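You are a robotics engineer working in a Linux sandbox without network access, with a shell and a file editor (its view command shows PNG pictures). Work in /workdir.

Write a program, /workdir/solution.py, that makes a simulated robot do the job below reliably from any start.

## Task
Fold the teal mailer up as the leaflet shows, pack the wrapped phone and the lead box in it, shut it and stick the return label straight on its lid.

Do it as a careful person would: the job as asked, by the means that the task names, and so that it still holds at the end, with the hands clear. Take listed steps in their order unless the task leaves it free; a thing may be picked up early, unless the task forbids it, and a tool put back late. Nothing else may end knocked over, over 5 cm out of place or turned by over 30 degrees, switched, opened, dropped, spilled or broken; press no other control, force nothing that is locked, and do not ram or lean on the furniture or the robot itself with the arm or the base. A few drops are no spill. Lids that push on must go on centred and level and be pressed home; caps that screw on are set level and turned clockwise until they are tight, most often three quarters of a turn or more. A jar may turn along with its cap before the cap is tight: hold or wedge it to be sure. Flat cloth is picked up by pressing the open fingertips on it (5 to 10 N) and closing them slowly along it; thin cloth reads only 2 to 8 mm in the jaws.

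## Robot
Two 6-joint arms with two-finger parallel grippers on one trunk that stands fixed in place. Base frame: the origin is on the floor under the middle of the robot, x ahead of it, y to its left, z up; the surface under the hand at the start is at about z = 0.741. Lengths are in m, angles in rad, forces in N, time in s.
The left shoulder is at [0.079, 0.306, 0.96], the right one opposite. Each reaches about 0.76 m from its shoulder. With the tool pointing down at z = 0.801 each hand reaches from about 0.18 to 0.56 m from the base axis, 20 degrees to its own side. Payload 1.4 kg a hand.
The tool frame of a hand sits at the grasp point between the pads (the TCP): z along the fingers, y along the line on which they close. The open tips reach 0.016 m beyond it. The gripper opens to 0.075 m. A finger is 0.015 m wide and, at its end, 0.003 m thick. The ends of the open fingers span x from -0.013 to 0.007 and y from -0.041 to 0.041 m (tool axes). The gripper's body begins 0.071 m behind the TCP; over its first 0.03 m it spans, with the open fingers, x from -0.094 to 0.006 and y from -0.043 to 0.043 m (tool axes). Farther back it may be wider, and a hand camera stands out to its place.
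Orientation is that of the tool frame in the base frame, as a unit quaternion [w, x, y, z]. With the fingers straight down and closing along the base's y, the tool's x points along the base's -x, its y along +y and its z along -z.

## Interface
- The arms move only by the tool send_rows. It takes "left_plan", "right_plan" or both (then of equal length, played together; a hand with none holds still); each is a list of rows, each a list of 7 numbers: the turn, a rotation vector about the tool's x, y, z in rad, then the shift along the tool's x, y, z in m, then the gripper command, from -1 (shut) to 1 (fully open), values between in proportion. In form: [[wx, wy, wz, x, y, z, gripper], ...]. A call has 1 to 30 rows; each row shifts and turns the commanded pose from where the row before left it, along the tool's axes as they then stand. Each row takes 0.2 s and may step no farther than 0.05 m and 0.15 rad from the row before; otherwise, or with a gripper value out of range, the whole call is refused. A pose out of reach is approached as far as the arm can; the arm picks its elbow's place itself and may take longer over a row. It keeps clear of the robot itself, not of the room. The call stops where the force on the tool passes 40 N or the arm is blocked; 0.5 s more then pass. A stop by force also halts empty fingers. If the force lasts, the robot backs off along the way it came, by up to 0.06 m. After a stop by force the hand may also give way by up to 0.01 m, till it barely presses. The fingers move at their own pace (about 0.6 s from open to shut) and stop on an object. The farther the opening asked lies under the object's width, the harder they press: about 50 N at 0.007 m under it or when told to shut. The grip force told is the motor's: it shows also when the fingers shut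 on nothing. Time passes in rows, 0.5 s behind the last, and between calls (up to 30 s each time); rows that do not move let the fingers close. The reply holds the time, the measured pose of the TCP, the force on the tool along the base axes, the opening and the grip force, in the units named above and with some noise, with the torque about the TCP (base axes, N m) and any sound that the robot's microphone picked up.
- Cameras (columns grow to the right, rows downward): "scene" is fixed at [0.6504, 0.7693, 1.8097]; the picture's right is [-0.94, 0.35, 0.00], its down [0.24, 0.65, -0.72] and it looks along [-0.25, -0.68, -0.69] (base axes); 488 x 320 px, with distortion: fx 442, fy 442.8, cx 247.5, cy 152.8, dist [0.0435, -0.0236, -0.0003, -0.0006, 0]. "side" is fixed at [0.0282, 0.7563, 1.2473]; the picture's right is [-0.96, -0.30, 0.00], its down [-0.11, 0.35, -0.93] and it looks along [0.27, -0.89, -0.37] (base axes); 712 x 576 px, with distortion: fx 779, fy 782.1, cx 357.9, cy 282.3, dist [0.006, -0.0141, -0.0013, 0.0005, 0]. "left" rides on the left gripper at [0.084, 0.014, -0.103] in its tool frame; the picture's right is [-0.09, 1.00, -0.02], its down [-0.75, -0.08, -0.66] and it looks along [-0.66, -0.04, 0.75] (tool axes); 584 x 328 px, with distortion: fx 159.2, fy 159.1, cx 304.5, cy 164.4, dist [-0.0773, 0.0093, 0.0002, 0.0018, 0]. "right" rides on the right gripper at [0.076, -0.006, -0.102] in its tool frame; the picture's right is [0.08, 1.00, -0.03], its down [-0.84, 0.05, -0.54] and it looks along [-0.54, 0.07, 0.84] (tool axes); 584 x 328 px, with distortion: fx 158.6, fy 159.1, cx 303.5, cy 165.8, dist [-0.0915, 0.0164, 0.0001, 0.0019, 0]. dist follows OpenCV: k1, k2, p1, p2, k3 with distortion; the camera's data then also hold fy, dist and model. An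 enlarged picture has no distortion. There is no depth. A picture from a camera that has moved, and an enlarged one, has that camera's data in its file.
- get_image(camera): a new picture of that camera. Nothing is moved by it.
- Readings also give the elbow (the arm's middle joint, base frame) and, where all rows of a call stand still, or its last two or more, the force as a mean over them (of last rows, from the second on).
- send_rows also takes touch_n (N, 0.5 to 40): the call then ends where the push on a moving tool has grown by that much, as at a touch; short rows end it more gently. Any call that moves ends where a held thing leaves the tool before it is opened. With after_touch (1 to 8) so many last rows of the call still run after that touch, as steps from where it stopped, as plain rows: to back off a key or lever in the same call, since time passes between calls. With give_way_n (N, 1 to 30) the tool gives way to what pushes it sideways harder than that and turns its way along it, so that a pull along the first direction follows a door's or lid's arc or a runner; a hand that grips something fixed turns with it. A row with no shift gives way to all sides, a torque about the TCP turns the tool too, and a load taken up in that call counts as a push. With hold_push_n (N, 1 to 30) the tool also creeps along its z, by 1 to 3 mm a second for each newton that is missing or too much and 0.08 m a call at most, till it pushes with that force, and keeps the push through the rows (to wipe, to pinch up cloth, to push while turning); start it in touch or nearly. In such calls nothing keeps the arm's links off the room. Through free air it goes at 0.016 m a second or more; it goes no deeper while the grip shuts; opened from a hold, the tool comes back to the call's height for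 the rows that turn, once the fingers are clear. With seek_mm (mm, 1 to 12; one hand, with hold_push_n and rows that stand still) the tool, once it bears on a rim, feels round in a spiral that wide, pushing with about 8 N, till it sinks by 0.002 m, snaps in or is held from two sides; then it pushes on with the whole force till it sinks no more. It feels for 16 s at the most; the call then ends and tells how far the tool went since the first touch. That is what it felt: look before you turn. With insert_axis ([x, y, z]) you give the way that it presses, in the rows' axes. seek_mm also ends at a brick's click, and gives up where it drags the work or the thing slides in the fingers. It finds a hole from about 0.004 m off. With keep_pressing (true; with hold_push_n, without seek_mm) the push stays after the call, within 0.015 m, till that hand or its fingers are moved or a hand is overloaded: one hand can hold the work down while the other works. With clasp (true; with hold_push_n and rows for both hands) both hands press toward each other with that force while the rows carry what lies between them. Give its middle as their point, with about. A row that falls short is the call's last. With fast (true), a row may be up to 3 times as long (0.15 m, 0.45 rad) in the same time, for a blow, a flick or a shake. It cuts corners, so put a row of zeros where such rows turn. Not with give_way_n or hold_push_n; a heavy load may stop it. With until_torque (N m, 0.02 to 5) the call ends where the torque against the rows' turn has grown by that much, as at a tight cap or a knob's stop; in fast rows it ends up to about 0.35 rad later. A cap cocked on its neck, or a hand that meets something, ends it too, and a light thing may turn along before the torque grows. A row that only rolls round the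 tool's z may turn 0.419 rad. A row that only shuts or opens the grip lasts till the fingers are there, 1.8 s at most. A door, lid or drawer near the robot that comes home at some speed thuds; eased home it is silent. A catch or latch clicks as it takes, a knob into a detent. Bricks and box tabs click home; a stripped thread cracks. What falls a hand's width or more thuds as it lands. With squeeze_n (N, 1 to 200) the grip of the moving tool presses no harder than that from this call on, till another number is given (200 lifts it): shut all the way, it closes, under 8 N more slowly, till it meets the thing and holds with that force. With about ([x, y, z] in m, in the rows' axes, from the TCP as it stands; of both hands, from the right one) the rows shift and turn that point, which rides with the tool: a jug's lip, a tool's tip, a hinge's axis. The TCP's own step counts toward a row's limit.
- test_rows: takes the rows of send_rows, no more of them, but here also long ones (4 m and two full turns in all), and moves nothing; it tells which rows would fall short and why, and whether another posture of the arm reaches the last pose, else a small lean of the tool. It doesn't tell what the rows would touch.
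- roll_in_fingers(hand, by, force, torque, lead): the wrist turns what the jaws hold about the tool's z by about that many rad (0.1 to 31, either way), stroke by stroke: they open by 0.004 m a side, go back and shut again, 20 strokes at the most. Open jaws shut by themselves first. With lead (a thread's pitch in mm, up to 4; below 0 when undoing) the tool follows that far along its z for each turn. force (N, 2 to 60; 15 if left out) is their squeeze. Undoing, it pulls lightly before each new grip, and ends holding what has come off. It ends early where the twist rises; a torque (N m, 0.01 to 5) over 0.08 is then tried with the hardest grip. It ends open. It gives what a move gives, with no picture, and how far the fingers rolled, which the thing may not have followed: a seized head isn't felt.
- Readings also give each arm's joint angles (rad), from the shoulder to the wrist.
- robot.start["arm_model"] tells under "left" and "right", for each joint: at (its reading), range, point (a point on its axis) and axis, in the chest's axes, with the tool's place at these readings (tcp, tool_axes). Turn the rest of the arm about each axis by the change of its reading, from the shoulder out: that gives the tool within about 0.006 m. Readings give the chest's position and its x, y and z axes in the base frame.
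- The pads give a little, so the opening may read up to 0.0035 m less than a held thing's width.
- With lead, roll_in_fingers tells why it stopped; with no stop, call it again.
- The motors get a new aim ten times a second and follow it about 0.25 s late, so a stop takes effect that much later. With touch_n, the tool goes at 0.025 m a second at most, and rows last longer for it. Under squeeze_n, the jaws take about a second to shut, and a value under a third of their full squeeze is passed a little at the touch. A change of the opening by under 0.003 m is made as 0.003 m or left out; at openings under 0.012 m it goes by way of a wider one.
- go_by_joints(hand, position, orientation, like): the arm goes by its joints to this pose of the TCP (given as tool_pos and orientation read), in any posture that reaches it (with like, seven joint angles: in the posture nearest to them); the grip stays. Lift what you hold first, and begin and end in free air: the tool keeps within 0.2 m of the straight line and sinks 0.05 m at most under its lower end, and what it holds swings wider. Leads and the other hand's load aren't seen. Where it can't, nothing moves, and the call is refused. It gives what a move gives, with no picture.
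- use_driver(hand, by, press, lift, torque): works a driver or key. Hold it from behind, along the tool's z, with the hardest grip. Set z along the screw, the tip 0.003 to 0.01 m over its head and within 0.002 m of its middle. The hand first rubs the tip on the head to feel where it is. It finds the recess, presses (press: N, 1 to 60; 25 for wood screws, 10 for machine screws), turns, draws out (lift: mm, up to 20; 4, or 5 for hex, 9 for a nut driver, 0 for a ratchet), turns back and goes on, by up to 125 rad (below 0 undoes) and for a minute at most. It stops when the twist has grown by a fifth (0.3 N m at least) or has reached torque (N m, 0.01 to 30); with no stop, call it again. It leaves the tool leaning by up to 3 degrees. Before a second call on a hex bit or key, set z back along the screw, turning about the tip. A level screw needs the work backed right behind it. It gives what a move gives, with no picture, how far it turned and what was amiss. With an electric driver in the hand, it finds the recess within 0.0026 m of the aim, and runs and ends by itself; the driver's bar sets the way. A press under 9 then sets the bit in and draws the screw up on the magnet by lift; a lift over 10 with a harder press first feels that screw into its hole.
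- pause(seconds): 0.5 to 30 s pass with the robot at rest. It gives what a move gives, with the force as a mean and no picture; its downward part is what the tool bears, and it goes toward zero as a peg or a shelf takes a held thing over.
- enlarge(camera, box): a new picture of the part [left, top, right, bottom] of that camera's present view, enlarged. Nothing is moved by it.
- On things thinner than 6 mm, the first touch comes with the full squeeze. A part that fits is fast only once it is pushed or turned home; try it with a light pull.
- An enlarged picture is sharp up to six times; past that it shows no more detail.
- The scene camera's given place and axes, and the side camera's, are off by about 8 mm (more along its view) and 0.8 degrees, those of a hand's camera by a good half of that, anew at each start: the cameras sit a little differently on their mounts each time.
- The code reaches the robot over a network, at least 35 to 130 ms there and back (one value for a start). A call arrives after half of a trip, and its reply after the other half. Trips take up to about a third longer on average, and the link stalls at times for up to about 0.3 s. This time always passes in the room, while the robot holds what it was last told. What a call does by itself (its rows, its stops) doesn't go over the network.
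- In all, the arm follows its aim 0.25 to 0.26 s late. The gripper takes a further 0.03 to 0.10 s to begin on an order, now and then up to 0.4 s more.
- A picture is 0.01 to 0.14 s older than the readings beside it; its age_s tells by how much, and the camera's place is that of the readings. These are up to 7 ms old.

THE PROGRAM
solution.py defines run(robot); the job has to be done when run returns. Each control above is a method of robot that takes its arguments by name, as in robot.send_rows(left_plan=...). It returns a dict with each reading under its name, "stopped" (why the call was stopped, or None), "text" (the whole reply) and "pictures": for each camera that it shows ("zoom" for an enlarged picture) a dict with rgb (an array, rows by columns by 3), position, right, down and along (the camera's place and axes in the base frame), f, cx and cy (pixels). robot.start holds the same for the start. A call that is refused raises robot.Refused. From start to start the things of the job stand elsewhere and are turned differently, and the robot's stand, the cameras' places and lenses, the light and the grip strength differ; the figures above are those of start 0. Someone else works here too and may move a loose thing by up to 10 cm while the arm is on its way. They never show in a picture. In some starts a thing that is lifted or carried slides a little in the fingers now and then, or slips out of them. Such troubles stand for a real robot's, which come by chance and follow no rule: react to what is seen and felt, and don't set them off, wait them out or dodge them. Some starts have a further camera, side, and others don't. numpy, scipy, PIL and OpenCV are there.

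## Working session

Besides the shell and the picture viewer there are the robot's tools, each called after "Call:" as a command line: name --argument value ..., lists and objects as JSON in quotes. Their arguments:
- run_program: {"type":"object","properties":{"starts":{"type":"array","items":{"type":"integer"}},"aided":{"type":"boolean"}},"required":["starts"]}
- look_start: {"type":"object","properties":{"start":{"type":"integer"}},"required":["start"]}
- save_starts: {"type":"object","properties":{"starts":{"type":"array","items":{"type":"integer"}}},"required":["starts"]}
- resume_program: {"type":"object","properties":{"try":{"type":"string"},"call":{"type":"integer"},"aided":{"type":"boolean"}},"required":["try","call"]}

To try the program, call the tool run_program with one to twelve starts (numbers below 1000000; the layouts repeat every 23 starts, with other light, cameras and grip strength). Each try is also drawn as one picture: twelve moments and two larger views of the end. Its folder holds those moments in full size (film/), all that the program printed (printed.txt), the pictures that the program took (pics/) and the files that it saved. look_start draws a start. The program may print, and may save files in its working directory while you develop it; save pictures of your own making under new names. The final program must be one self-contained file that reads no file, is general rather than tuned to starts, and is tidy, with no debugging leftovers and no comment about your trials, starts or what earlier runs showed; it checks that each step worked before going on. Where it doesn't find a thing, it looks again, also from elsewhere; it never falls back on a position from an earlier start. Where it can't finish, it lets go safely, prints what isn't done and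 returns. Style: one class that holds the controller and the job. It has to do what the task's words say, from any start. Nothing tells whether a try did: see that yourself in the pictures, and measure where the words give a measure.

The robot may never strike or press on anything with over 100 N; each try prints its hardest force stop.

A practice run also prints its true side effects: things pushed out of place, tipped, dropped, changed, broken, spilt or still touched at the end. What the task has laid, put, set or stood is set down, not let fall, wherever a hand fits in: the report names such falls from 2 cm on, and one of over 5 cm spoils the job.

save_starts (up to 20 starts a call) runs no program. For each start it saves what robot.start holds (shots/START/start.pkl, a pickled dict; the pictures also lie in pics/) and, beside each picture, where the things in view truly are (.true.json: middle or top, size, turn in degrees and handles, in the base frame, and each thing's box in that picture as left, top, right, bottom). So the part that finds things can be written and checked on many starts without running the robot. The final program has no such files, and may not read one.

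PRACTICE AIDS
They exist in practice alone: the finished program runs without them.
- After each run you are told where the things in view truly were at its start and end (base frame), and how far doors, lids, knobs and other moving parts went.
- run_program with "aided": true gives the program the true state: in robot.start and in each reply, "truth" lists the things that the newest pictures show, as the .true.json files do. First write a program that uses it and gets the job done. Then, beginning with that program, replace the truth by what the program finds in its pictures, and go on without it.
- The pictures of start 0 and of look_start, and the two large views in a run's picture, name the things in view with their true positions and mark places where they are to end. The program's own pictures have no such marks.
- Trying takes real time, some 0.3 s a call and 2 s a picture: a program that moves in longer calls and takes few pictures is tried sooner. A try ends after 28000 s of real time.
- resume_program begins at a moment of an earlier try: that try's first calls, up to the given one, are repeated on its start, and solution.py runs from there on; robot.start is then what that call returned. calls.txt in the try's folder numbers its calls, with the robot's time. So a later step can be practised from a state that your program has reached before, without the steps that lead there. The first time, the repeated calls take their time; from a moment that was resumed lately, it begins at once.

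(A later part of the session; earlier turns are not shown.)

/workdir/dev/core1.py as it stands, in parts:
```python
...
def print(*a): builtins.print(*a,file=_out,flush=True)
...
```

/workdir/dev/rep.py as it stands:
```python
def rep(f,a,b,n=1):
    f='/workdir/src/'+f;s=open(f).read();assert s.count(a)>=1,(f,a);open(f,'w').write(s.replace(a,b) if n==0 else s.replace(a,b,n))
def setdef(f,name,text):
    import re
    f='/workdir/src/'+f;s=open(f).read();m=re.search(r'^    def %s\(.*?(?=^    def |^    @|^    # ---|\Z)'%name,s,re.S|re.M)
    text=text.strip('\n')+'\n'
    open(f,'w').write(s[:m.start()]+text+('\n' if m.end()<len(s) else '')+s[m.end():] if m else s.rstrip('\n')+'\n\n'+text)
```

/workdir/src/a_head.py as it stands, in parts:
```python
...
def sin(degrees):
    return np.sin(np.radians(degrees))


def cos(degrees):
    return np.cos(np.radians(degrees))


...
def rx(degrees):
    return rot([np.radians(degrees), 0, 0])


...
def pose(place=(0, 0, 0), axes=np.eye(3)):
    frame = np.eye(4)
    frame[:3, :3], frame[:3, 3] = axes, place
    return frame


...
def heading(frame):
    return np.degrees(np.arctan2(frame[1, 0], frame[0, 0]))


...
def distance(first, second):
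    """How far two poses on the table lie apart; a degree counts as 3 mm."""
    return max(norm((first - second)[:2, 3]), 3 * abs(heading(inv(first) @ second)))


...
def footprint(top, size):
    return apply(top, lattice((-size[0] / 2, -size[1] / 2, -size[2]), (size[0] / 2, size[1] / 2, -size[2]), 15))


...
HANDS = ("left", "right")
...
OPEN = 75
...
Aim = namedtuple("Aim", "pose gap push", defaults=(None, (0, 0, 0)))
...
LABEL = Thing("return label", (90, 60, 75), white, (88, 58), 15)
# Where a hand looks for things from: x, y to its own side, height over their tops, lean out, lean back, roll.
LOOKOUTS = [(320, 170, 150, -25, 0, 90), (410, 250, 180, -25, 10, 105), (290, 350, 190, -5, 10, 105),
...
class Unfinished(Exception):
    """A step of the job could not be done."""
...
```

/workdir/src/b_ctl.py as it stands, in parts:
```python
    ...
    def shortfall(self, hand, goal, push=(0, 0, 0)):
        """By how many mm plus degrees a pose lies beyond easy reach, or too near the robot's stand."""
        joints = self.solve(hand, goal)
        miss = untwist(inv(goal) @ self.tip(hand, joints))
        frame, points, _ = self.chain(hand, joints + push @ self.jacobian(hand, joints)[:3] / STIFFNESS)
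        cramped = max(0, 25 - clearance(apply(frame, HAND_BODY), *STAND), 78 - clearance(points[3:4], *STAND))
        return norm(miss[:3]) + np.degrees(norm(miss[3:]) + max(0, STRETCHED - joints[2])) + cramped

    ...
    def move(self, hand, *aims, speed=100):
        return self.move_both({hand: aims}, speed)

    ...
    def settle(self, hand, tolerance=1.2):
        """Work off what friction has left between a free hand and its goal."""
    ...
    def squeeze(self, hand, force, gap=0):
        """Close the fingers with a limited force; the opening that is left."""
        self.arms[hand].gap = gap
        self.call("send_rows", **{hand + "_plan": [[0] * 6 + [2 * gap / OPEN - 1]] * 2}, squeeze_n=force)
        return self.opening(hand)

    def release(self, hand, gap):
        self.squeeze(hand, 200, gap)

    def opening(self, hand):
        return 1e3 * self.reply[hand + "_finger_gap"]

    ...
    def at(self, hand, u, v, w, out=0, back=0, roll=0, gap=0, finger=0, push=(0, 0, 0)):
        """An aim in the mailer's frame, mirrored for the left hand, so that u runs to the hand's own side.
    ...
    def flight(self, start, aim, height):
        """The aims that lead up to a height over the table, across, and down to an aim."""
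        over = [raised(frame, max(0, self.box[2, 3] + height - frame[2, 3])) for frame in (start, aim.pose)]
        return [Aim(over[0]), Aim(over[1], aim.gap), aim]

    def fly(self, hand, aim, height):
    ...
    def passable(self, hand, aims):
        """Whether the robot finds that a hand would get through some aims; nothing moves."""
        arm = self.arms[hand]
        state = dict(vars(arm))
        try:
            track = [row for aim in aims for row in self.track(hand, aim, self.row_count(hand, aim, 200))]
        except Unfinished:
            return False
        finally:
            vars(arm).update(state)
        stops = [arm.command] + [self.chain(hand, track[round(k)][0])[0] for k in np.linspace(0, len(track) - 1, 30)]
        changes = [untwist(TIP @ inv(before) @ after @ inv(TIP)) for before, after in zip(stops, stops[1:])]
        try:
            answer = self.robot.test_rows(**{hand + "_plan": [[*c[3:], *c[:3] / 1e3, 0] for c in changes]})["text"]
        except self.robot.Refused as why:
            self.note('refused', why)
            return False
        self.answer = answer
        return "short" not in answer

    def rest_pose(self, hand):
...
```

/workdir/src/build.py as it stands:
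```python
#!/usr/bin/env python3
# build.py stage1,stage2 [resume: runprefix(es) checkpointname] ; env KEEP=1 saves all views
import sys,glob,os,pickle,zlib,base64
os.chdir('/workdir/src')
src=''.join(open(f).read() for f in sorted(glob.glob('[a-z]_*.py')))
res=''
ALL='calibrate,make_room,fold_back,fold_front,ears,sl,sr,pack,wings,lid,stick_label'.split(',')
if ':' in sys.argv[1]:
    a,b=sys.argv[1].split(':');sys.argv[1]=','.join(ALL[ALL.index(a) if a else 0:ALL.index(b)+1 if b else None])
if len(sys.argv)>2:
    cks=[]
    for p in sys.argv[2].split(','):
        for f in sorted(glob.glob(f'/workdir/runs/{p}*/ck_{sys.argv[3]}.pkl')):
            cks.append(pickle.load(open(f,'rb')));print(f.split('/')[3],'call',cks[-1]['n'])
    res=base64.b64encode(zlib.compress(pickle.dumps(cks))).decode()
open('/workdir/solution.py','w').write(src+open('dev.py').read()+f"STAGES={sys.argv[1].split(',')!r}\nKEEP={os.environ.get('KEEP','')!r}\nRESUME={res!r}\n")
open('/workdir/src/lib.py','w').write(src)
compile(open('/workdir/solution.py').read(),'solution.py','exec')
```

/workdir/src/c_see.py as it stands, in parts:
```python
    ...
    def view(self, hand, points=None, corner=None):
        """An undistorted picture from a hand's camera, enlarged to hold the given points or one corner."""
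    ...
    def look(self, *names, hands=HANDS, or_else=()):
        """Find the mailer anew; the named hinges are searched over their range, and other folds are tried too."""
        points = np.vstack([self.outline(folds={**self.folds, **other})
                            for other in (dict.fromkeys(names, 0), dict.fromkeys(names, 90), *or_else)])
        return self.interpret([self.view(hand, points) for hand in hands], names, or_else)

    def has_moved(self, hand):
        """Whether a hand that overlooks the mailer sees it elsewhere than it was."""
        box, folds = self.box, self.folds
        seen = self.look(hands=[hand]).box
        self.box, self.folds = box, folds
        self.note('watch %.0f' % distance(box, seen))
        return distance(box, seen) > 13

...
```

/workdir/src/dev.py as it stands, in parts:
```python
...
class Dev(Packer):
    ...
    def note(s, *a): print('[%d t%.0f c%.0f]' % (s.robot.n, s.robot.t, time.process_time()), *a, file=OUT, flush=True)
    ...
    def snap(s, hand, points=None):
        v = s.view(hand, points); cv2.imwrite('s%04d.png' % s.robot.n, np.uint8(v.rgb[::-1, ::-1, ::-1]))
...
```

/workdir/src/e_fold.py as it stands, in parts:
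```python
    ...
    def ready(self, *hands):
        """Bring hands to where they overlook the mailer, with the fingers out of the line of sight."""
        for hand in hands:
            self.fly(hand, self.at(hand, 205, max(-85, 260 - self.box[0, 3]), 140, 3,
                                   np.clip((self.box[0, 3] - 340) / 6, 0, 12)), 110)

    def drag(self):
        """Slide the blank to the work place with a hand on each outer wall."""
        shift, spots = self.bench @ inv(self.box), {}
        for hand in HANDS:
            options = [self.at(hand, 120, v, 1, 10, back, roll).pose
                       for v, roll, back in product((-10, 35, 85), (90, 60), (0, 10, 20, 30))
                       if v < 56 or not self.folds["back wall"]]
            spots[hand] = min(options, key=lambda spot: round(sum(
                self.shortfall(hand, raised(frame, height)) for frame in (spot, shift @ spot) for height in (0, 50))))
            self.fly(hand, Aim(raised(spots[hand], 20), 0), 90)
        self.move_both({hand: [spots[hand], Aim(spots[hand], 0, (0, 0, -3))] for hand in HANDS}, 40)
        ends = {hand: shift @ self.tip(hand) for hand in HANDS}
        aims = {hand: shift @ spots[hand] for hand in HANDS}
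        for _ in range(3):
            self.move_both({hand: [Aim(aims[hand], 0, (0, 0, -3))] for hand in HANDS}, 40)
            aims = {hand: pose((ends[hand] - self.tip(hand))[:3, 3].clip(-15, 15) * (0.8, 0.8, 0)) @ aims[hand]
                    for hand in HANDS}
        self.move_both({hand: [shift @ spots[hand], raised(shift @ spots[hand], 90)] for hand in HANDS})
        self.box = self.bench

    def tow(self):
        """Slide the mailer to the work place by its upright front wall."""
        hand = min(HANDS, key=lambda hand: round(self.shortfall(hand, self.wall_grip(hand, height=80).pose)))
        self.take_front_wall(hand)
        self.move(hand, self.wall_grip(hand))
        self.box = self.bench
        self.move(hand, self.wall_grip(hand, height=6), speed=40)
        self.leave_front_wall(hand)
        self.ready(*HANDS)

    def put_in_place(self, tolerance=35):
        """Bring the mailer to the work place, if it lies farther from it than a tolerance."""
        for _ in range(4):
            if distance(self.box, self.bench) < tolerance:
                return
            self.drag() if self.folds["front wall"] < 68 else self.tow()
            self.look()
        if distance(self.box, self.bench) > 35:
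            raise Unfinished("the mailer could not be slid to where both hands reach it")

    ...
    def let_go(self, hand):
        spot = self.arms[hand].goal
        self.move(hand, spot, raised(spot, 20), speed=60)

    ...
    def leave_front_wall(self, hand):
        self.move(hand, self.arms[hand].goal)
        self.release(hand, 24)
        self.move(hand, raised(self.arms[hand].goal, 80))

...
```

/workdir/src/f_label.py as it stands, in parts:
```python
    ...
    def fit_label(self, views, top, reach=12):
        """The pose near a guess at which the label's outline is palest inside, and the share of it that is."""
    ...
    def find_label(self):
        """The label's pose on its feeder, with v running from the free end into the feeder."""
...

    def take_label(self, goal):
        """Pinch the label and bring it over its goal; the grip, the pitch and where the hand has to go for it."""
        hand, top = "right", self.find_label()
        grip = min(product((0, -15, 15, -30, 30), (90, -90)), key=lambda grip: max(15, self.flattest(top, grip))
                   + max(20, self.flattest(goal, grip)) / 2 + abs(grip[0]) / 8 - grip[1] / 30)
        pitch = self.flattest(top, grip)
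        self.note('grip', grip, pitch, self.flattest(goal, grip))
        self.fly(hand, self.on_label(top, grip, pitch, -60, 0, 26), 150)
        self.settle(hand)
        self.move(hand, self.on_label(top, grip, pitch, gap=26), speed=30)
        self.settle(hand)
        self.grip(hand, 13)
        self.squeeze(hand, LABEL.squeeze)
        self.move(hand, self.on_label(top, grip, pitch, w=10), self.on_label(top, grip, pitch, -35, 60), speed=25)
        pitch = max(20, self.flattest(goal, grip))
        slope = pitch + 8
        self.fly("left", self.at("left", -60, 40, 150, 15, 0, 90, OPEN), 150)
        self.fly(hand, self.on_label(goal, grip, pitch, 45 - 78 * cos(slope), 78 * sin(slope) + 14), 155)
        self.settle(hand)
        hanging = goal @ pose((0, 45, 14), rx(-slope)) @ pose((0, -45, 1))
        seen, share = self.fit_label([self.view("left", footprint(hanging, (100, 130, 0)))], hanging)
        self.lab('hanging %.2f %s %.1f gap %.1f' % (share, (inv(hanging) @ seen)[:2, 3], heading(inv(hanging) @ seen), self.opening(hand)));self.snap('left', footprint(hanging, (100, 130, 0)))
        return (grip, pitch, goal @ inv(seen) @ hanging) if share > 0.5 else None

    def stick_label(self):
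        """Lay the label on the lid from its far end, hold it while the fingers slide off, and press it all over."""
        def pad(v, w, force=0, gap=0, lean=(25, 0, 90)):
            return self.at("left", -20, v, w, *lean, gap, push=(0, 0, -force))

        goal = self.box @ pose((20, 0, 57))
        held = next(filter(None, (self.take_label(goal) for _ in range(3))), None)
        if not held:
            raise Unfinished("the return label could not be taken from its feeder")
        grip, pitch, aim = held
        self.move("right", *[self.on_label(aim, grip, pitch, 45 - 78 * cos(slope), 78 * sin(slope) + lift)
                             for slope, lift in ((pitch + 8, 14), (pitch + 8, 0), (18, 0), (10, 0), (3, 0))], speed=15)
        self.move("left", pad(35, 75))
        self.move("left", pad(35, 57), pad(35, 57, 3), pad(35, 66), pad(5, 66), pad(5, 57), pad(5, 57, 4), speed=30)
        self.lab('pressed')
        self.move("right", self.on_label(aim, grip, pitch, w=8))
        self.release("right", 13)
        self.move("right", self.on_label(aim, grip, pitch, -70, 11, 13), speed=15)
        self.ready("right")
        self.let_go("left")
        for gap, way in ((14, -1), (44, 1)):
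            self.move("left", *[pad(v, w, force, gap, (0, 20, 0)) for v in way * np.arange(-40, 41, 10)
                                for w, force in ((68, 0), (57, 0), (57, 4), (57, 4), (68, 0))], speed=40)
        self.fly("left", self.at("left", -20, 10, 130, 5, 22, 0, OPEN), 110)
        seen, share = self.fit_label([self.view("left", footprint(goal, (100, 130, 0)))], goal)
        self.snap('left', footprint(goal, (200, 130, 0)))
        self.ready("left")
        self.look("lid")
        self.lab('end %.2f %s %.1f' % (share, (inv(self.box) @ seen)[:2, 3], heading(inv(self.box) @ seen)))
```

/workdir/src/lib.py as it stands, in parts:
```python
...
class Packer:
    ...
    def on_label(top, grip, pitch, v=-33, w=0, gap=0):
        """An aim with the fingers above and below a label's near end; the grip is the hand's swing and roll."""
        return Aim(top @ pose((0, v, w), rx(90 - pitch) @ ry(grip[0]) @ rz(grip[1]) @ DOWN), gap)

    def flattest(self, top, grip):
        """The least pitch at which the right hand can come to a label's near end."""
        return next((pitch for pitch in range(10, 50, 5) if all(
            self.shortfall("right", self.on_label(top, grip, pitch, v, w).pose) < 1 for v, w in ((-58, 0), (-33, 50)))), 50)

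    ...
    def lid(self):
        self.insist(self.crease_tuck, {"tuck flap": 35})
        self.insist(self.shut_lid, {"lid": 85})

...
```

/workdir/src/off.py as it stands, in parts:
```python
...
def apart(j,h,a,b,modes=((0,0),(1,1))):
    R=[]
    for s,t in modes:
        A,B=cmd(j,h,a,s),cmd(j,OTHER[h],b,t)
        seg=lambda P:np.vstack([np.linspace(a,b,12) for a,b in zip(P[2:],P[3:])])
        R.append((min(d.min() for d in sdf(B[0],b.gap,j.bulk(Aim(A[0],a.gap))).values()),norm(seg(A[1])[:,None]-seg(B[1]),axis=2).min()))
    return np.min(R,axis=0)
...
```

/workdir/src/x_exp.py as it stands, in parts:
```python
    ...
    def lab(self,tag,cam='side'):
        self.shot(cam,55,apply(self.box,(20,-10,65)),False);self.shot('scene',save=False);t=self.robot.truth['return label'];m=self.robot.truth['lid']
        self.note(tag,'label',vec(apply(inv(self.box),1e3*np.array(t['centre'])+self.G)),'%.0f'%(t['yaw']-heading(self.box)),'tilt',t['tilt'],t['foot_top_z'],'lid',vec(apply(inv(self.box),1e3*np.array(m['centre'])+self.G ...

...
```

Call:
resume_program --try "094_start20" --call 639 --aided true

```text
start 20: the program ran to its end; ended at 1061 s after 71 calls; force stops 0; side effects: none; picture: runs/095_start20/film.png
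truly, at the start (base frame, m): teal mailer middle [0.253, -0.022, 0.741], turned -91.0 degrees; wrapped phone middle [0.479, 0.209, 0.748], turned 27.0 degrees; teal mailer inside top [0.257, -0.022, 0.742], turned -91.0 degrees; lead box middle [0.288, 0.254, 0.75], turned 178.0 degrees; return label middle [0.376, -0.322, 0.815], turned -71.0 degrees; teal mailer left inner wall middle [0.257, 0.161, 0.741], turned to 0.0 degrees (shut 90.0, open 0.0); teal mailer left back ear middle [0.339, 0.09, 0.741], turned to 0.0 degrees (shut 90.0, open 0.0); teal mailer right back ear middle [0.334, -0.136, 0.741], turned to 0.0 degrees (shut 90.0, open 0.0); teal mailer left wall top middle [0.256, 0.13, 0.741], turned to 0.0 degrees (shut 90.0, open 0.0); teal mailer right outer wall middle [0.251, -0.142, 0.741], turned to -0.0 degrees (shut 90.0, open 0.0); teal mailer right wall top middle [0.25, -0.173, 0.741], turned to 0.0 degrees (shut 90.0, open 0.0); teal mailer left outer wall middle [0.255, 0.098, 0.741], turned to -0.0 degrees (shut 90.0, open 0.0); teal mailer left lid wing middle [0.426, 0.079, 0.741], turned to 0.0 degrees (shut 90.0, open 0.0); teal mailer right inner wall middle [0.25, -0.204, 0.741], turned to 0.0 degrees (shut 90.0, open 0.0); teal mailer back wall middle [0.338, -0.023, 0.741], turned to -0.0 degrees (shut 90.0, open 0.0); teal mailer right lid wing middle [0.422, -0.129, 0.741], turned to 0.0 degrees (shut 90.0, open 0.0)
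truly, at the end (base frame, m): teal mailer middle [0.425, 0.093, 0.741], turned -91.0 degrees; wrapped phone middle [0.428, 0.097, 0.75], turned 88.0 degrees; teal mailer inside top [0.429, 0.093, 0.742], turned -91.0 degrees; lead box middle [0.424, 0.093, 0.769], turned 90.0 degrees; return label middle [0.376, -0.322, 0.815], turned -71.0 degrees; teal mailer left wall top middle [0.427, 0.182, 0.799], turned to 88.4 degrees (shut 90.0, open 0.0); teal mailer left front ear middle [0.396, 0.183, 0.769], turned to 89.5 degrees (shut 90.0, open 0.0); label feeder middle [0.412, -0.309, 0.777], turned -71.0 degrees; teal mailer left outer wall middle [0.427, 0.184, 0.77], turned to 89.6 degrees (shut 90.0, open 0.0); teal mailer left inner wall middle [0.427, 0.18, 0.771], turned to 91.7 degrees (shut 90.0, open 0.0); teal mailer left lid wing middle [0.427, 0.175, 0.775], turned to 92.6 degrees (shut 90.0, open 0.0); teal mailer left back ear middle [0.458, 0.181, 0.768], turned to 89.5 degrees (shut 90.0, open 0.0); blue wide plug middle [0.323, -0.421, 0.746], turned -169.0 degrees; green wide plug middle [0.236, -0.412, 0.744], turned -162.0 degrees; green small plug middle [0.265, -0.437, 0.744], turned -165.0 degrees; blue small plug middle [0.342, -0.437, 0.744], turned -175.0 degrees
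truly, parts that move: teal mailer left inner wall turns from 90 (shut) to 0 (open) degrees: 0 at the start, 0 to 102 on the way, 91.7 at the end; teal mailer left back ear turns from 90 (shut) to 0 (open) degrees: 0 at the start, -17.1 to 144.6 on the way, 89.5 at the end; teal mailer right back ear turns from 90 (shut) to 0 (open) degrees: 0 at the start, -7.5 to 149.2 on the way, 89.5 at the end; teal mailer left wall top turns from 90 (shut) to 0 (open) degrees: 0 at the start, 0 to 100.7 on the way, 88.4 at the end; teal mailer right outer wall turns from 90 (shut) to 0 (open) degrees: -0 at the start, -0 to 90.4 on the way, 89.6 at the end; teal mailer right wall top turns from 90 (shut) to 0 (open) degrees: 0 at the start, 0 to 100.6 on the way, 88.1 at the end; teal mailer left outer wall turns from 90 (shut) to 0 (open) degrees: -0 at the start, -0 to 90.3 on the way, 89.6 at the end; teal mailer left lid wing turns from 90 (shut) to 0 (open) degrees: 0 at the start, -24.4 to 161.7 on the way, 92.6 at the end
```

```bash
cd /workdir; sed 's/^\[[^]]*\] //' runs/095*/out.txt | cut -c1-260 | head -12; wc -l runs/095*/out.txt
```

```text
566 -201 -99 (-15, 90) 10 20 every row is in reach | 
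566 -201 -99 (0, 90) 10 25 every row is in reach | 
566 -201 -99 (15, 90) 15 25 every row is in reach | 
566 -201 -99 (30, 90) 20 30 every row is in reach | 
566 -201 -99 (30, -90) 20 30 every row is in reach | 
566 -201 -99 (45, 90) 20 35 every row is in reach | 
566 -201 -99 (45, -90) 15 25 every row is in reach | 
481 -386 -92 (-15, 90) 25 20 every row is in reach | 
481 -386 -92 (0, 90) 25 25 every row is in reach | 
481 -386 -92 (15, 90) 25 25 every row is in reach | 
481 -386 -92 (30, 90) 20 30 every row is in reach | 
481 -386 -92 (30, -90) 10 30 every row is in reach | 
33 runs/095_start20/out.txt
```

```bash
cd /workdir; sed 's/^\[[^]]*\] //; s/every row is in reach/ok/' runs/095*/out.txt | cut -c1-230 | tail -21
```

```text
481 -386 -92 (45, -90) 10 25 ok | 
534 -435 -103 (-15, 90) 20 20 ok | 
534 -435 -103 (0, 90) 20 25 ok | 
534 -435 -103 (15, 90) 20 25 ok | 
534 -435 -103 (30, 90) 15 30 ok | 
534 -435 -103 (30, -90) 10 30 ok | 
534 -435 -103 (45, 90) 10 35 ok | 
534 -435 -103 (45, -90) 10 25 ok | 
376 -322 -71 (30, -90) 25 30 ok | 
376 -322 -71 (45, 90) 10 35 ok | -
376 -322 -71 (45, -90) 15 25 ok | 
577 -269 -122 (-15, 90) 10 20 ok | 
577 -269 -122 (0, 90) 10 25 ok | 
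577 -269 -122 (15, 90) 10 25 ok | 
577 -269 -122 (30, 90) 15 30 ok | 
577 -269 -122 (30, -90) 20 30 ok | 
577 -269 -122 (45, 90) 20 35 ok | 
577 -269 -122 (45, -90) 25 25 ok | 
339 -300 -90 (30, -90) 35 30 ok | 
339 -300 -90 (45, -90) 35 25 ok | 
== checkpoint grips call 710
```

```bash
cd /workdir; dev/T <<'E'
for X,Y,yaw in ((410,75,-93),(455,100,-97)):
  j=dry('094_start20','lid',X,Y,yaw)
  goal=j.box@pose((20,0,57))
  for grip in product((-30,-15,0,15,30,45),(90,-90)):
    q=max(20,j.flattest(goal,grip))
    if q>45: continue
    s=q+8
    hov=j.on_label(goal,grip,q,45-78*cos(s),78*sin(s)+14);low=j.on_label(goal,grip,q,w=6,gap=13)
    pad=lambda v,w,f=0: j.at('left',-20,v,w,25,0,90,0,push=(0,0,-f))
    looks=[j.at('left',-60,40,150,15,0,90,OPEN),j.at('left',-60,55,165,15,0,90,OPEN)]
    print(grip,q,'look',*[apart(j,'left',l,hov).round() for l in looks],'ready',apart(j,'left',j.at('left',205,-85,140,3,12),hov).round(),'pad',*[apart(j,'left',p,low).round() for p in (pad(35,57,3),pad(5,57,4))],'reach',[round(j.shortfall('left',l.pose)) for l in looks])
E
```

```text
(-15, 90) 25 look [ 47. 136.] [ 65. 115.] ready [ 79. 170.] pad [ 49. 178.] [ 20. 169.] reach [0, 0]
(0, 90) 30 look [ 42. 153.] [ 60. 135.] ready [ 82. 192.] pad [ 51. 202.] [ 21. 172.] reach [0, 0]
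(15, 90) 30 look [ 41. 171.] [ 59. 155.] ready [ 91. 241.] pad [ 52. 208.] [ 20. 178.] reach [0, 0]
(30, 90) 30 look [ 39. 195.] [ 58. 185.] ready [144. 290.] pad [ 51. 214.] [ 19. 185.] reach [0, 0]
(45, 90) 35 look [ 27. 187.] [ 47. 205.] ready [168. 325.] pad [ 51. 212.] [ 19. 186.] reach [0, 0]
(45, -90) 35 look [ 25. 186.] [ 46. 203.] ready [201. 391.] pad [ 49. 226.] [ 20. 209.] reach [0, 0]
(0, 90) 20 look [ 53. 144.] [ 70. 137.] ready [ 89. 219.] pad [ 52. 213.] [ 22. 191.] reach [0, 11]
(15, 90) 20 look [ 53. 158.] [ 70. 151.] ready [106. 265.] pad [ 53. 225.] [ 21. 197.] reach [0, 11]
(30, 90) 25 look [ 46. 167.] [ 64. 163.] ready [143. 299.] pad [ 52. 223.] [ 20. 194.] reach [0, 11]
(30, -90) 25 look [ 42. 215.] [ 62. 228.] ready [167. 368.] pad [ 51. 232.] [ 21. 209.] reach [0, 11]
(45, 90) 30 look [ 36. 187.] [ 54. 188.] ready [171. 332.] pad [ 51. 220.] [ 19. 194.] reach [0, 11]
(45, -90) 20 look [ 46. 226.] [ 66. 241.] ready [211. 405.] pad [ 48. 239.] [ 20. 222.] reach [0, 11]
```

```bash
cd /workdir/src; python3 - <<'E'
from rep import *
rep('b_ctl.py','''        self.answer = answer
        return "short" not in answer
''','''        self.note(answer[:150])
        return "every row is in reach" in answer
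''')
setdef('f_label.py','flattest','''
    def pitches(self, top, grip, least):
        """The pitches, from the least up, at which the right hand reaches a label's near end."""
        return (pitch for pitch in range(least, 50, 5) if all(
            self.shortfall("right", self.on_label(top, grip, pitch, v, w).pose) < 1 for v, w in ((-58, 0), (-33, 50))))

    def laying(self, top, grip, pitch, slope, lift=0):
        """An aim at which the pinched label slopes down to where its far end is to lie, or to a lift over that."""
        return self.on_label(top, grip, pitch, 45 - 78 * cos(slope), 78 * sin(slope) + lift)

    def plan_pinch(self, top):
        """The flattest grip and pitch with which the right hand gets to the label, and on to the lid."""
        goal, options = self.box @ LABEL_SEAT, []
        for grip in product((0, -15, 15, -30, 30, 45), (90, -90)):
            last = next(self.pitches(goal, grip, 20), None)
            options += [(max(15, first) + last / 2 + abs(grip[0]) / 8 - grip[1] / 30, grip, first, last)
                        for first in self.pitches(top, grip, 10) if last]
        for _, grip, first, last in sorted(options):
            way = self.flight(self.arms["right"].goal, self.on_label(top, grip, first, -60), 150)
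            way += self.flight(self.on_label(top, grip, first).pose, self.on_label(goal, grip, last, -60), 155)
            if self.passable("right", way):
                return grip, first
        raise Unfinished("the return label is out of reach")
''')
setdef('f_label.py','take_label','''
    def take_label(self):
        """Pinch the label's free end and lift it off its feeder; the grip that holds it."""
        hand, top = "right", self.find_label()
        grip, pitch = self.plan_pinch(top)
        self.note('grip', grip, pitch)
        self.fly(hand, self.on_label(top, grip, pitch, -60, 0, 26), 150)
        self.settle(hand)
        self.move(hand, self.on_label(top, grip, pitch, gap=26), speed=30)
        self.settle(hand)
        self.grip(hand, 13)
        self.squeeze(hand, LABEL.squeeze)
        self.move(hand, self.on_label(top, grip, pitch, w=10), self.on_label(top, grip, pitch, -35, 60), speed=25)
        return grip

    def aim_label(self, grip):
        """Hang the label over the lid and see how it sits in the fingers; the pitch and the seat to aim for, or None."""
        source = self.arms["right"].goal
        for _ in range(3):
            goal = self.box @ LABEL_SEAT
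            pitch = next(self.pitches(goal, grip, 20), 50)
            self.fly("right", self.laying(goal, grip, pitch, pitch + 8, 14), 155)
            self.settle("right")
            self.fly("left", self.at("left", -60, 40, 150, 15, 0, 90, OPEN), 150)
            if not self.has_moved("left"):
                break
            self.ready("left")
            self.fly("right", Aim(source), 155)
            self.look(hands=["left"])
            self.put_in_place()
        hanging = goal @ pose((0, 45, 14), rx(-pitch - 8)) @ pose((0, -45, 1))
        seen, share = self.fit_label([self.view("left", footprint(hanging, (100, 130, 0)))], hanging)
        self.lab('hanging %d %.2f %s %.1f gap %.1f' % (pitch, share, (inv(hanging) @ seen)[:2, 3], heading(inv(hanging) @ seen), self.opening("right")));self.snap('left', footprint(hanging, (100, 130, 0)))
        return (pitch, goal @ inv(seen) @ hanging) if share > 0.45 else None
''')
setdef('f_label.py','stick_label','''
    def lay_label(self, grip, pitch, seat):
        """Lay the label on the lid from its far end, hold it while the fingers slide off, and press it all over."""
        def pad(v, w, force=0, gap=0, lean=(25, 0, 90)):
            return self.at("left", -LABEL_SEAT[0, 3], v, w, *lean, gap, push=(0, 0, -force))

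        self.move("right", self.laying(seat, grip, pitch, pitch + 8, 14),
                  *[self.laying(seat, grip, pitch, slope) for slope in (pitch + 8, 18, 10, 3)], speed=15)
        self.move("left", pad(35, 75))
        self.move("left", pad(35, 57), pad(35, 57, 3), pad(35, 66), pad(9, 66), pad(9, 57), pad(9, 57, 4), speed=30)
        self.lab('pressed')
        self.move("right", self.on_label(seat, grip, pitch, w=8))
        self.release("right", 13)
        self.move("right", self.on_label(seat, grip, pitch, -70, 11, 13), speed=15)
        self.ready("right")
        self.let_go("left")
        for gap, way in ((14, -1), (44, 1)):
            self.move("left", *[pad(v, w, force, gap, (0, 20, 0)) for v in way * np.arange(-40, 41, 10)
                                for w, force in ((68, 0), (57, 0), (57, 4), (57, 4), (68, 0))], speed=40)

    def stick_label(self):
        for _ in range(3):
            self.ready("left")
            grip = self.take_label()
            aim = self.aim_label(grip)
            if aim:
                return self.lay_label(grip, *aim)
        raise Unfinished("the return label could not be taken from its feeder")

    def inspect(self):
        """See that the lid is still shut and the label straight on it, and take the hands away."""
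        self.fly("left", self.at("left", -20, 10, 130, 5, 22, 0, OPEN), 110)
        self.look(hands=["left"])
        goal = self.box @ LABEL_SEAT
        seen, share = self.fit_label([self.view("left", footprint(goal, (100, 130, 0)))], goal)
        self.snap('left', footprint(goal, (200, 130, 0)))
        self.ready(*HANDS)
        self.look("lid")
        self.lab('end %.2f %s %.1f' % (share, (inv(goal) @ seen)[:2, 3], heading(inv(goal) @ seen)))
        if self.folds["lid"] < 85:
            raise Unfinished("the lid has sprung open")
        if share < 0.5 or distance(seen, goal) > 12:
            raise Unfinished("the return label does not lie straight on the lid")
''')
rep('a_head.py','''# Where a hand looks for things from''','''LABEL_SEAT = pose((20, 0, 57))  # on the shut mailer
# Where a hand looks for things from''')
rep('e_fold.py','''    def put_in_place(self''','''    def shove(self):
        """Slide the shut mailer to the work place with the left fingertips on its lid."""
        def pads(w, force=0):
            return self.at("left", 0, -10, w, 0, 20, 0, 70, push=(0, 0, -force))

        self.fly("left", pads(80), 110)
        self.move("left", pads(58), pads(58, 4), speed=40)
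        self.box = self.bench
        self.move("left", pads(58, 4), pads(58), pads(80), speed=40)
        self.ready("left")
        self.look(hands=["left"])

    def put_in_place(self''')
rep('e_fold.py','''            self.drag() if self.folds["front wall"] < 68 else self.tow()
            self.look()
''','''            slide = self.shove if self.folds["lid"] > 85 else self.tow if self.folds["front wall"] > 68 else self.drag
            slide()
''')
rep('e_fold.py','''        self.box = self.bench

    def tow''','''        self.box = self.bench
        self.look()

    def tow''')
rep('e_fold.py','''        self.leave_front_wall(hand)
        self.ready(*HANDS)

''','''        self.leave_front_wall(hand)
        self.ready(*HANDS)
        self.look()

''')
rep('build.py',"lid,stick_label'","lid,stick_label,inspect'")
E
grep -n "self.let_go(hand)" -A4 e_fold.py | tail -8; ./build.py :
```

```text
508:        self.let_go(hand)
509-        self.ready(hand)
510-        self.wait(3)
511-        self.folds.update({"lid": 91, "tuck flap": 88})
512-        self.peek('free')
```

Call:
run_program --starts '[2,6,7,11,15,16,17,18,22,8]' --aided true

```text
start 2: the program ran to its end; ended at 1130 s after 701 calls; force stops 0; side effects: none; picture: runs/096_start2/film.png
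truly, at the start (base frame, m): teal mailer middle [0.339, -0.069, 0.731], turned -99.0 degrees; wrapped phone middle [0.61, 0.136, 0.739], turned 76.0 degrees; teal mailer inside top [0.343, -0.07, 0.732], turned -99.0 degrees; lead box middle [0.505, 0.141, 0.74], turned -33.0 degrees; return label middle [0.472, -0.371, 0.805], turned -109.0 degrees; teal mailer right wall top middle [0.315, -0.218, 0.731], turned to 0.0 degrees (shut 90.0, open 0.0); teal mailer right inner wall middle [0.31, -0.249, 0.731], turned to 0.0 degrees (shut 90.0, open 0.0); teal mailer right outer wall middle [0.32, -0.187, 0.731], turned to -0.0 degrees (shut 90.0, open 0.0); teal mailer right back ear middle [0.403, -0.194, 0.731], turned to 0.0 degrees (shut 90.0, open 0.0); teal mailer right front ear middle [0.238, -0.167, 0.731], turned to -0.0 degrees (shut 90.0, open 0.0); teal mailer right lid wing middle [0.491, -0.199, 0.731], turned to 0.0 degrees (shut 90.0, open 0.0); teal mailer back wall middle [0.423, -0.082, 0.731], turned to -0.0 degrees (shut 90.0, open 0.0); teal mailer front wall middle [0.255, -0.055, 0.731], turned to 0.0 degrees (shut 90.0, open 0.0); label feeder middle [0.508, -0.383, 0.768], turned -109.0 degrees; teal mailer lid middle [0.505, -0.096, 0.731], turned to -0.0 degrees (shut 90.0, open 0.0); blue wide plug middle [0.394, -0.461, 0.735], turned -173.0 degrees
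truly, at the end (base frame, m): teal mailer middle [0.448, 0.081, 0.731], turned -96.0 degrees; wrapped phone middle [0.447, 0.086, 0.74], turned -95.0 degrees; teal mailer inside top [0.452, 0.081, 0.732], turned -96.0 degrees; lead box middle [0.442, 0.089, 0.759], turned 83.0 degrees; return label middle [0.45, 0.065, 0.788], turned -97.0 degrees; teal mailer left wall top middle [0.457, 0.169, 0.789], turned to 87.6 degrees (shut 90.0, open 0.0); teal mailer right wall top middle [0.438, -0.007, 0.789], turned to 88.4 degrees (shut 90.0, open 0.0); teal mailer left front ear middle [0.426, 0.173, 0.759], turned to 89.5 degrees (shut 90.0, open 0.0); teal mailer right front ear middle [0.406, -0.004, 0.759], turned to 89.5 degrees (shut 90.0, open 0.0); teal mailer left outer wall middle [0.458, 0.171, 0.76], turned to 89.6 degrees (shut 90.0, open 0.0); teal mailer left lid wing middle [0.456, 0.163, 0.765], turned to 90.4 degrees (shut 90.0, open 0.0); teal mailer left inner wall middle [0.457, 0.167, 0.761], turned to 92.3 degrees (shut 90.0, open 0.0); teal mailer right outer wall middle [0.437, -0.01, 0.76], turned to 89.6 degrees (shut 90.0, open 0.0); teal mailer right lid wing middle [0.438, -0.001, 0.765], turned to 90.5 degrees (shut 90.0, open 0.0); teal mailer right inner wall middle [0.438, -0.005, 0.761], turned to 91.5 degrees (shut 90.0, open 0.0); teal mailer left back ear middle [0.488, 0.166, 0.758], turned to 89.5 degrees (shut 90.0, open 0.0)
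truly, parts that move: teal mailer right wall top turns from 90 (shut) to 0 (open) degrees: 0 at the start, 0 to 100.7 on the way, 88.4 at the end; teal mailer right inner wall turns from 90 (shut) to 0 (open) degrees: 0 at the start, 0 to 105.3 on the way, 91.5 at the end; teal mailer right outer wall turns from 90 (shut) to 0 (open) degrees: -0 at the start, -0 to 90.4 on the way, 89.6 at the end; teal mailer right back ear turns from 90 (shut) to 0 (open) degrees: 0 at the start, -8.2 to 148.3 on the way, 89.5 at the end; teal mailer right front ear turns from 90 (shut) to 0 (open) degrees: -0 at the start, -27.7 to 150.5 on the way, 89.5 at the end; teal mailer right lid wing turns from 90 (shut) to 0 (open) degrees: 0 at the start, -4.1 to 157.3 on the way, 90.5 at the end; teal mailer back wall turns from 90 (shut) to 0 (open) degrees: -0 at the start, -0 to 149.8 on the way, 90.7 at the end; teal mailer front wall turns from 90 (shut) to 0 (open) degrees: 0 at the start, 0 to 150.2 on the way, 89.4 at the end

start 6: the program ran to its end; ended at 1012 s after 644 calls; force stops 0; side effects: none; picture: runs/096_start6/film.png
truly, at the start (base frame, m): teal mailer middle [0.282, -0.002, 0.741], turned -67.0 degrees; wrapped phone middle [0.457, 0.21, 0.749], turned -155.0 degrees; teal mailer inside top [0.285, -0.001, 0.742], turned -67.0 degrees; lead box middle [0.293, 0.234, 0.75], turned -77.0 degrees; return label middle [0.497, -0.329, 0.815], turned -93.0 degrees; teal mailer right wall top middle [0.34, -0.142, 0.741], turned to -0.0 degrees (shut 90.0, open 0.0); teal mailer right outer wall middle [0.328, -0.113, 0.741], turned to -0.0 degrees (shut 90.0, open 0.0); teal mailer right inner wall middle [0.352, -0.17, 0.741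], turned to -0.0 degrees (shut 90.0, open 0.0); teal mailer right front ear middle [0.249, -0.139, 0.741], turned to -0.0 degrees (shut 90.0, open 0.0); teal mailer left back ear middle [0.315, 0.134, 0.741], turned to 0.0 degrees (shut 90.0, open 0.0); teal mailer right back ear middle [0.402, -0.074, 0.741], turned to -0.0 degrees (shut 90.0, open 0.0); teal mailer left wall top middle [0.223, 0.137, 0.741], turned to 0.0 degrees (shut 90.0, open 0.0); teal mailer left outer wall middle [0.235, 0.108, 0.741], turned to 0.0 degrees (shut 90.0, open 0.0); teal mailer left inner wall middle [0.211, 0.166, 0.741], turned to 0.0 degrees (shut 90.0, open 0.0); teal mailer left lid wing middle [0.398, 0.16, 0.741], turned to -0.0 degrees (shut 90.0, open 0.0); teal mailer front wall middle [0.204, -0.035, 0.741], turned to 0.0 degrees (shut 90.0, open 0.0)
truly, at the end (base frame, m): teal mailer middle [0.524, -0.013, 0.74], turned -70.0 degrees; wrapped phone middle [0.512, -0.005, 0.75], turned -71.0 degrees; teal mailer inside top [0.528, -0.012, 0.741], turned -70.0 degrees; lead box middle [0.511, -0.01, 0.769], turned 110.0 degrees; return label middle [0.497, -0.329, 0.815], turned -93.0 degrees; teal mailer right lid wing middle [0.549, -0.092, 0.814], turned to 90.2 degrees (shut 90.0, open 0.0); teal mailer right wall top middle [0.555, -0.096, 0.799], turned to 88.3 degrees (shut 90.0, open 0.0); teal mailer right front ear middle [0.525, -0.107, 0.768], turned to 89.5 degrees (shut 90.0, open 0.0); teal mailer tuck flap middle [0.468, -0.033, 0.857], turned to 47.3 degrees (shut 90.0, open 0.0); teal mailer right outer wall middle [0.555, -0.099, 0.77], turned to 89.6 degrees (shut 90.0, open 0.0); teal mailer right inner wall middle [0.554, -0.094, 0.77],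 turned to 91.7 degrees (shut 90.0, open 0.0); label feeder middle [0.535, -0.33, 0.777], turned -93.0 degrees; teal mailer left lid wing middle [0.492, 0.063, 0.814], turned to 89.3 degrees (shut 90.0, open 0.0); teal mailer left wall top middle [0.494, 0.07, 0.799], turned to 89.8 degrees (shut 90.0, open 0.0); teal mailer right back ear middle [0.584, -0.086, 0.768], turned to 89.5 degrees (shut 90.0, open 0.0); teal mailer front wall middle [0.472, -0.032, 0.769], turned to 90.6 degrees (shut 90.0, open 0.0)
truly, parts that move: teal mailer right wall top turns from 90 (shut) to 0 (open) degrees: -0 at the start, -0 to 100.7 on the way, 88.3 at the end; teal mailer right outer wall turns from 90 (shut) to 0 (open) degrees: -0 at the start, -0.1 to 90.4 on the way, 89.6 at the end; teal mailer right inner wall turns from 90 (shut) to 0 (open) degrees: -0 at the start, -0 to 106.9 on the way, 91.7 at the end; teal mailer right front ear turns from 90 (shut) to 0 (open) degrees: -0 at the start, -21.1 to 147.3 on the way, 89.5 at the end; teal mailer left back ear turns from 90 (shut) to 0 (open) degrees: 0 at the start, -21.3 to 148.2 on the way, 89.5 at the end; teal mailer right back ear turns from 90 (shut) to 0 (open) degrees: -0 at the start, -9.6 to 147.5 on the way, 89.5 at the end; teal mailer left wall top turns from 90 (shut) to 0 (open) degrees: 0 at the start, 0 to 100.5 on the way, 89.8 at the end; teal mailer left outer wall turns from 90 (shut) to 0 (open) degrees: 0 at the start, 0 to 90.3 on the way, 89.6 at the end

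start 7: the program ran to its end; ended at 448 s after 467 calls; force stops 0; side effects: none; picture: runs/096_start7/film.png
truly, at the start (base frame, m): teal mailer middle [0.333, 0.009, 0.749], turned -100.0 degrees; wrapped phone middle [0.435, 0.205, 0.758], turned -160.0 degrees; teal mailer inside top [0.336, 0.008, 0.75], turned -100.0 degrees; lead box middle [0.236, 0.217, 0.757], turned -21.0 degrees; return label middle [0.515, -0.289, 0.823], turned -116.0 degrees; teal mailer left front ear middle [0.27, 0.134, 0.749], turned to -0.0 degrees (shut 90.0, open 0.0); teal mailer left outer wall middle [0.353, 0.127, 0.749], turned to -0.0 degrees (shut 90.0, open 0.0); teal mailer left wall top middle [0.359, 0.158, 0.749], turned to -0.0 degrees (shut 90.0, open 0.0); teal mailer left inner wall middle [0.364, 0.188, 0.749], turned to 0.0 degrees (shut 90.0, open 0.0); teal mailer front wall middle [0.249, 0.023, 0.749], turned to -0.0 degrees (shut 90.0, open 0.0); teal mailer left back ear middle [0.434, 0.106, 0.749], turned to 0.0 degrees (shut 90.0, open 0.0); teal mailer right front ear middle [0.231, -0.088, 0.749], turned to -0.0 degrees (shut 90.0, open 0.0); teal mailer right outer wall middle [0.312, -0.109, 0.749], turned to -0.0 degrees (shut 90.0, open 0.0); teal mailer right wall top middle [0.306, -0.14, 0.749], turned to -0.0 degrees (shut 90.0, open 0.0); teal mailer right inner wall middle [0.301, -0.171, 0.749], turned to -0.0 degrees (shut 90.0, open 0.0); teal mailer back wall middle [0.416, -0.006, 0.749], turned to 0.0 degrees (shut 90.0, open 0.0)
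truly, at the end (base frame, m): teal mailer middle [0.333, 0.009, 0.749], turned -100.0 degrees; wrapped phone middle [0.435, 0.205, 0.758], turned -160.0 degrees; teal mailer inside top [0.336, 0.008, 0.75], turned -100.0 degrees; lead box middle [0.177, 0.17, 0.757], turned -21.0 degrees; return label middle [0.515, -0.289, 0.823], turned -116.0 degrees; teal mailer left inner wall middle [0.364, 0.188, 0.749], turned to 0.0 degrees (shut 90.0, open 0.0); teal mailer left wall top middle [0.359, 0.158, 0.749], turned to -0.0 degrees (shut 90.0, open 0.0); green wide plug middle [0.279, -0.414, 0.752], turned 153.0 degrees; green small plug middle [0.366, -0.425, 0.752], turned 158.0 degrees; teal mailer left outer wall middle [0.353, 0.127, 0.749], turned to -0.0 degrees (shut 90.0, open 0.0); teal mailer left back ear middle [0.434, 0.106, 0.749], turned to 0.0 degrees (shut 90.0, open 0.0); blue wide plug middle [0.399, -0.46, 0.752], turned 176.0 degrees; blue small plug middle [0.414, -0.459, 0.752], turned 178.0 degrees; teal mailer left front ear middle [0.27, 0.134, 0.749], turned to -0.0 degrees (shut 90.0, open 0.0); white wide plug middle [0.463, -0.421, 0.752], turned 145.0 degrees; teal mailer right inner wall middle [0.301, -0.171, 0.749], turned to -0.0 degrees (shut 90.0, open 0.0)
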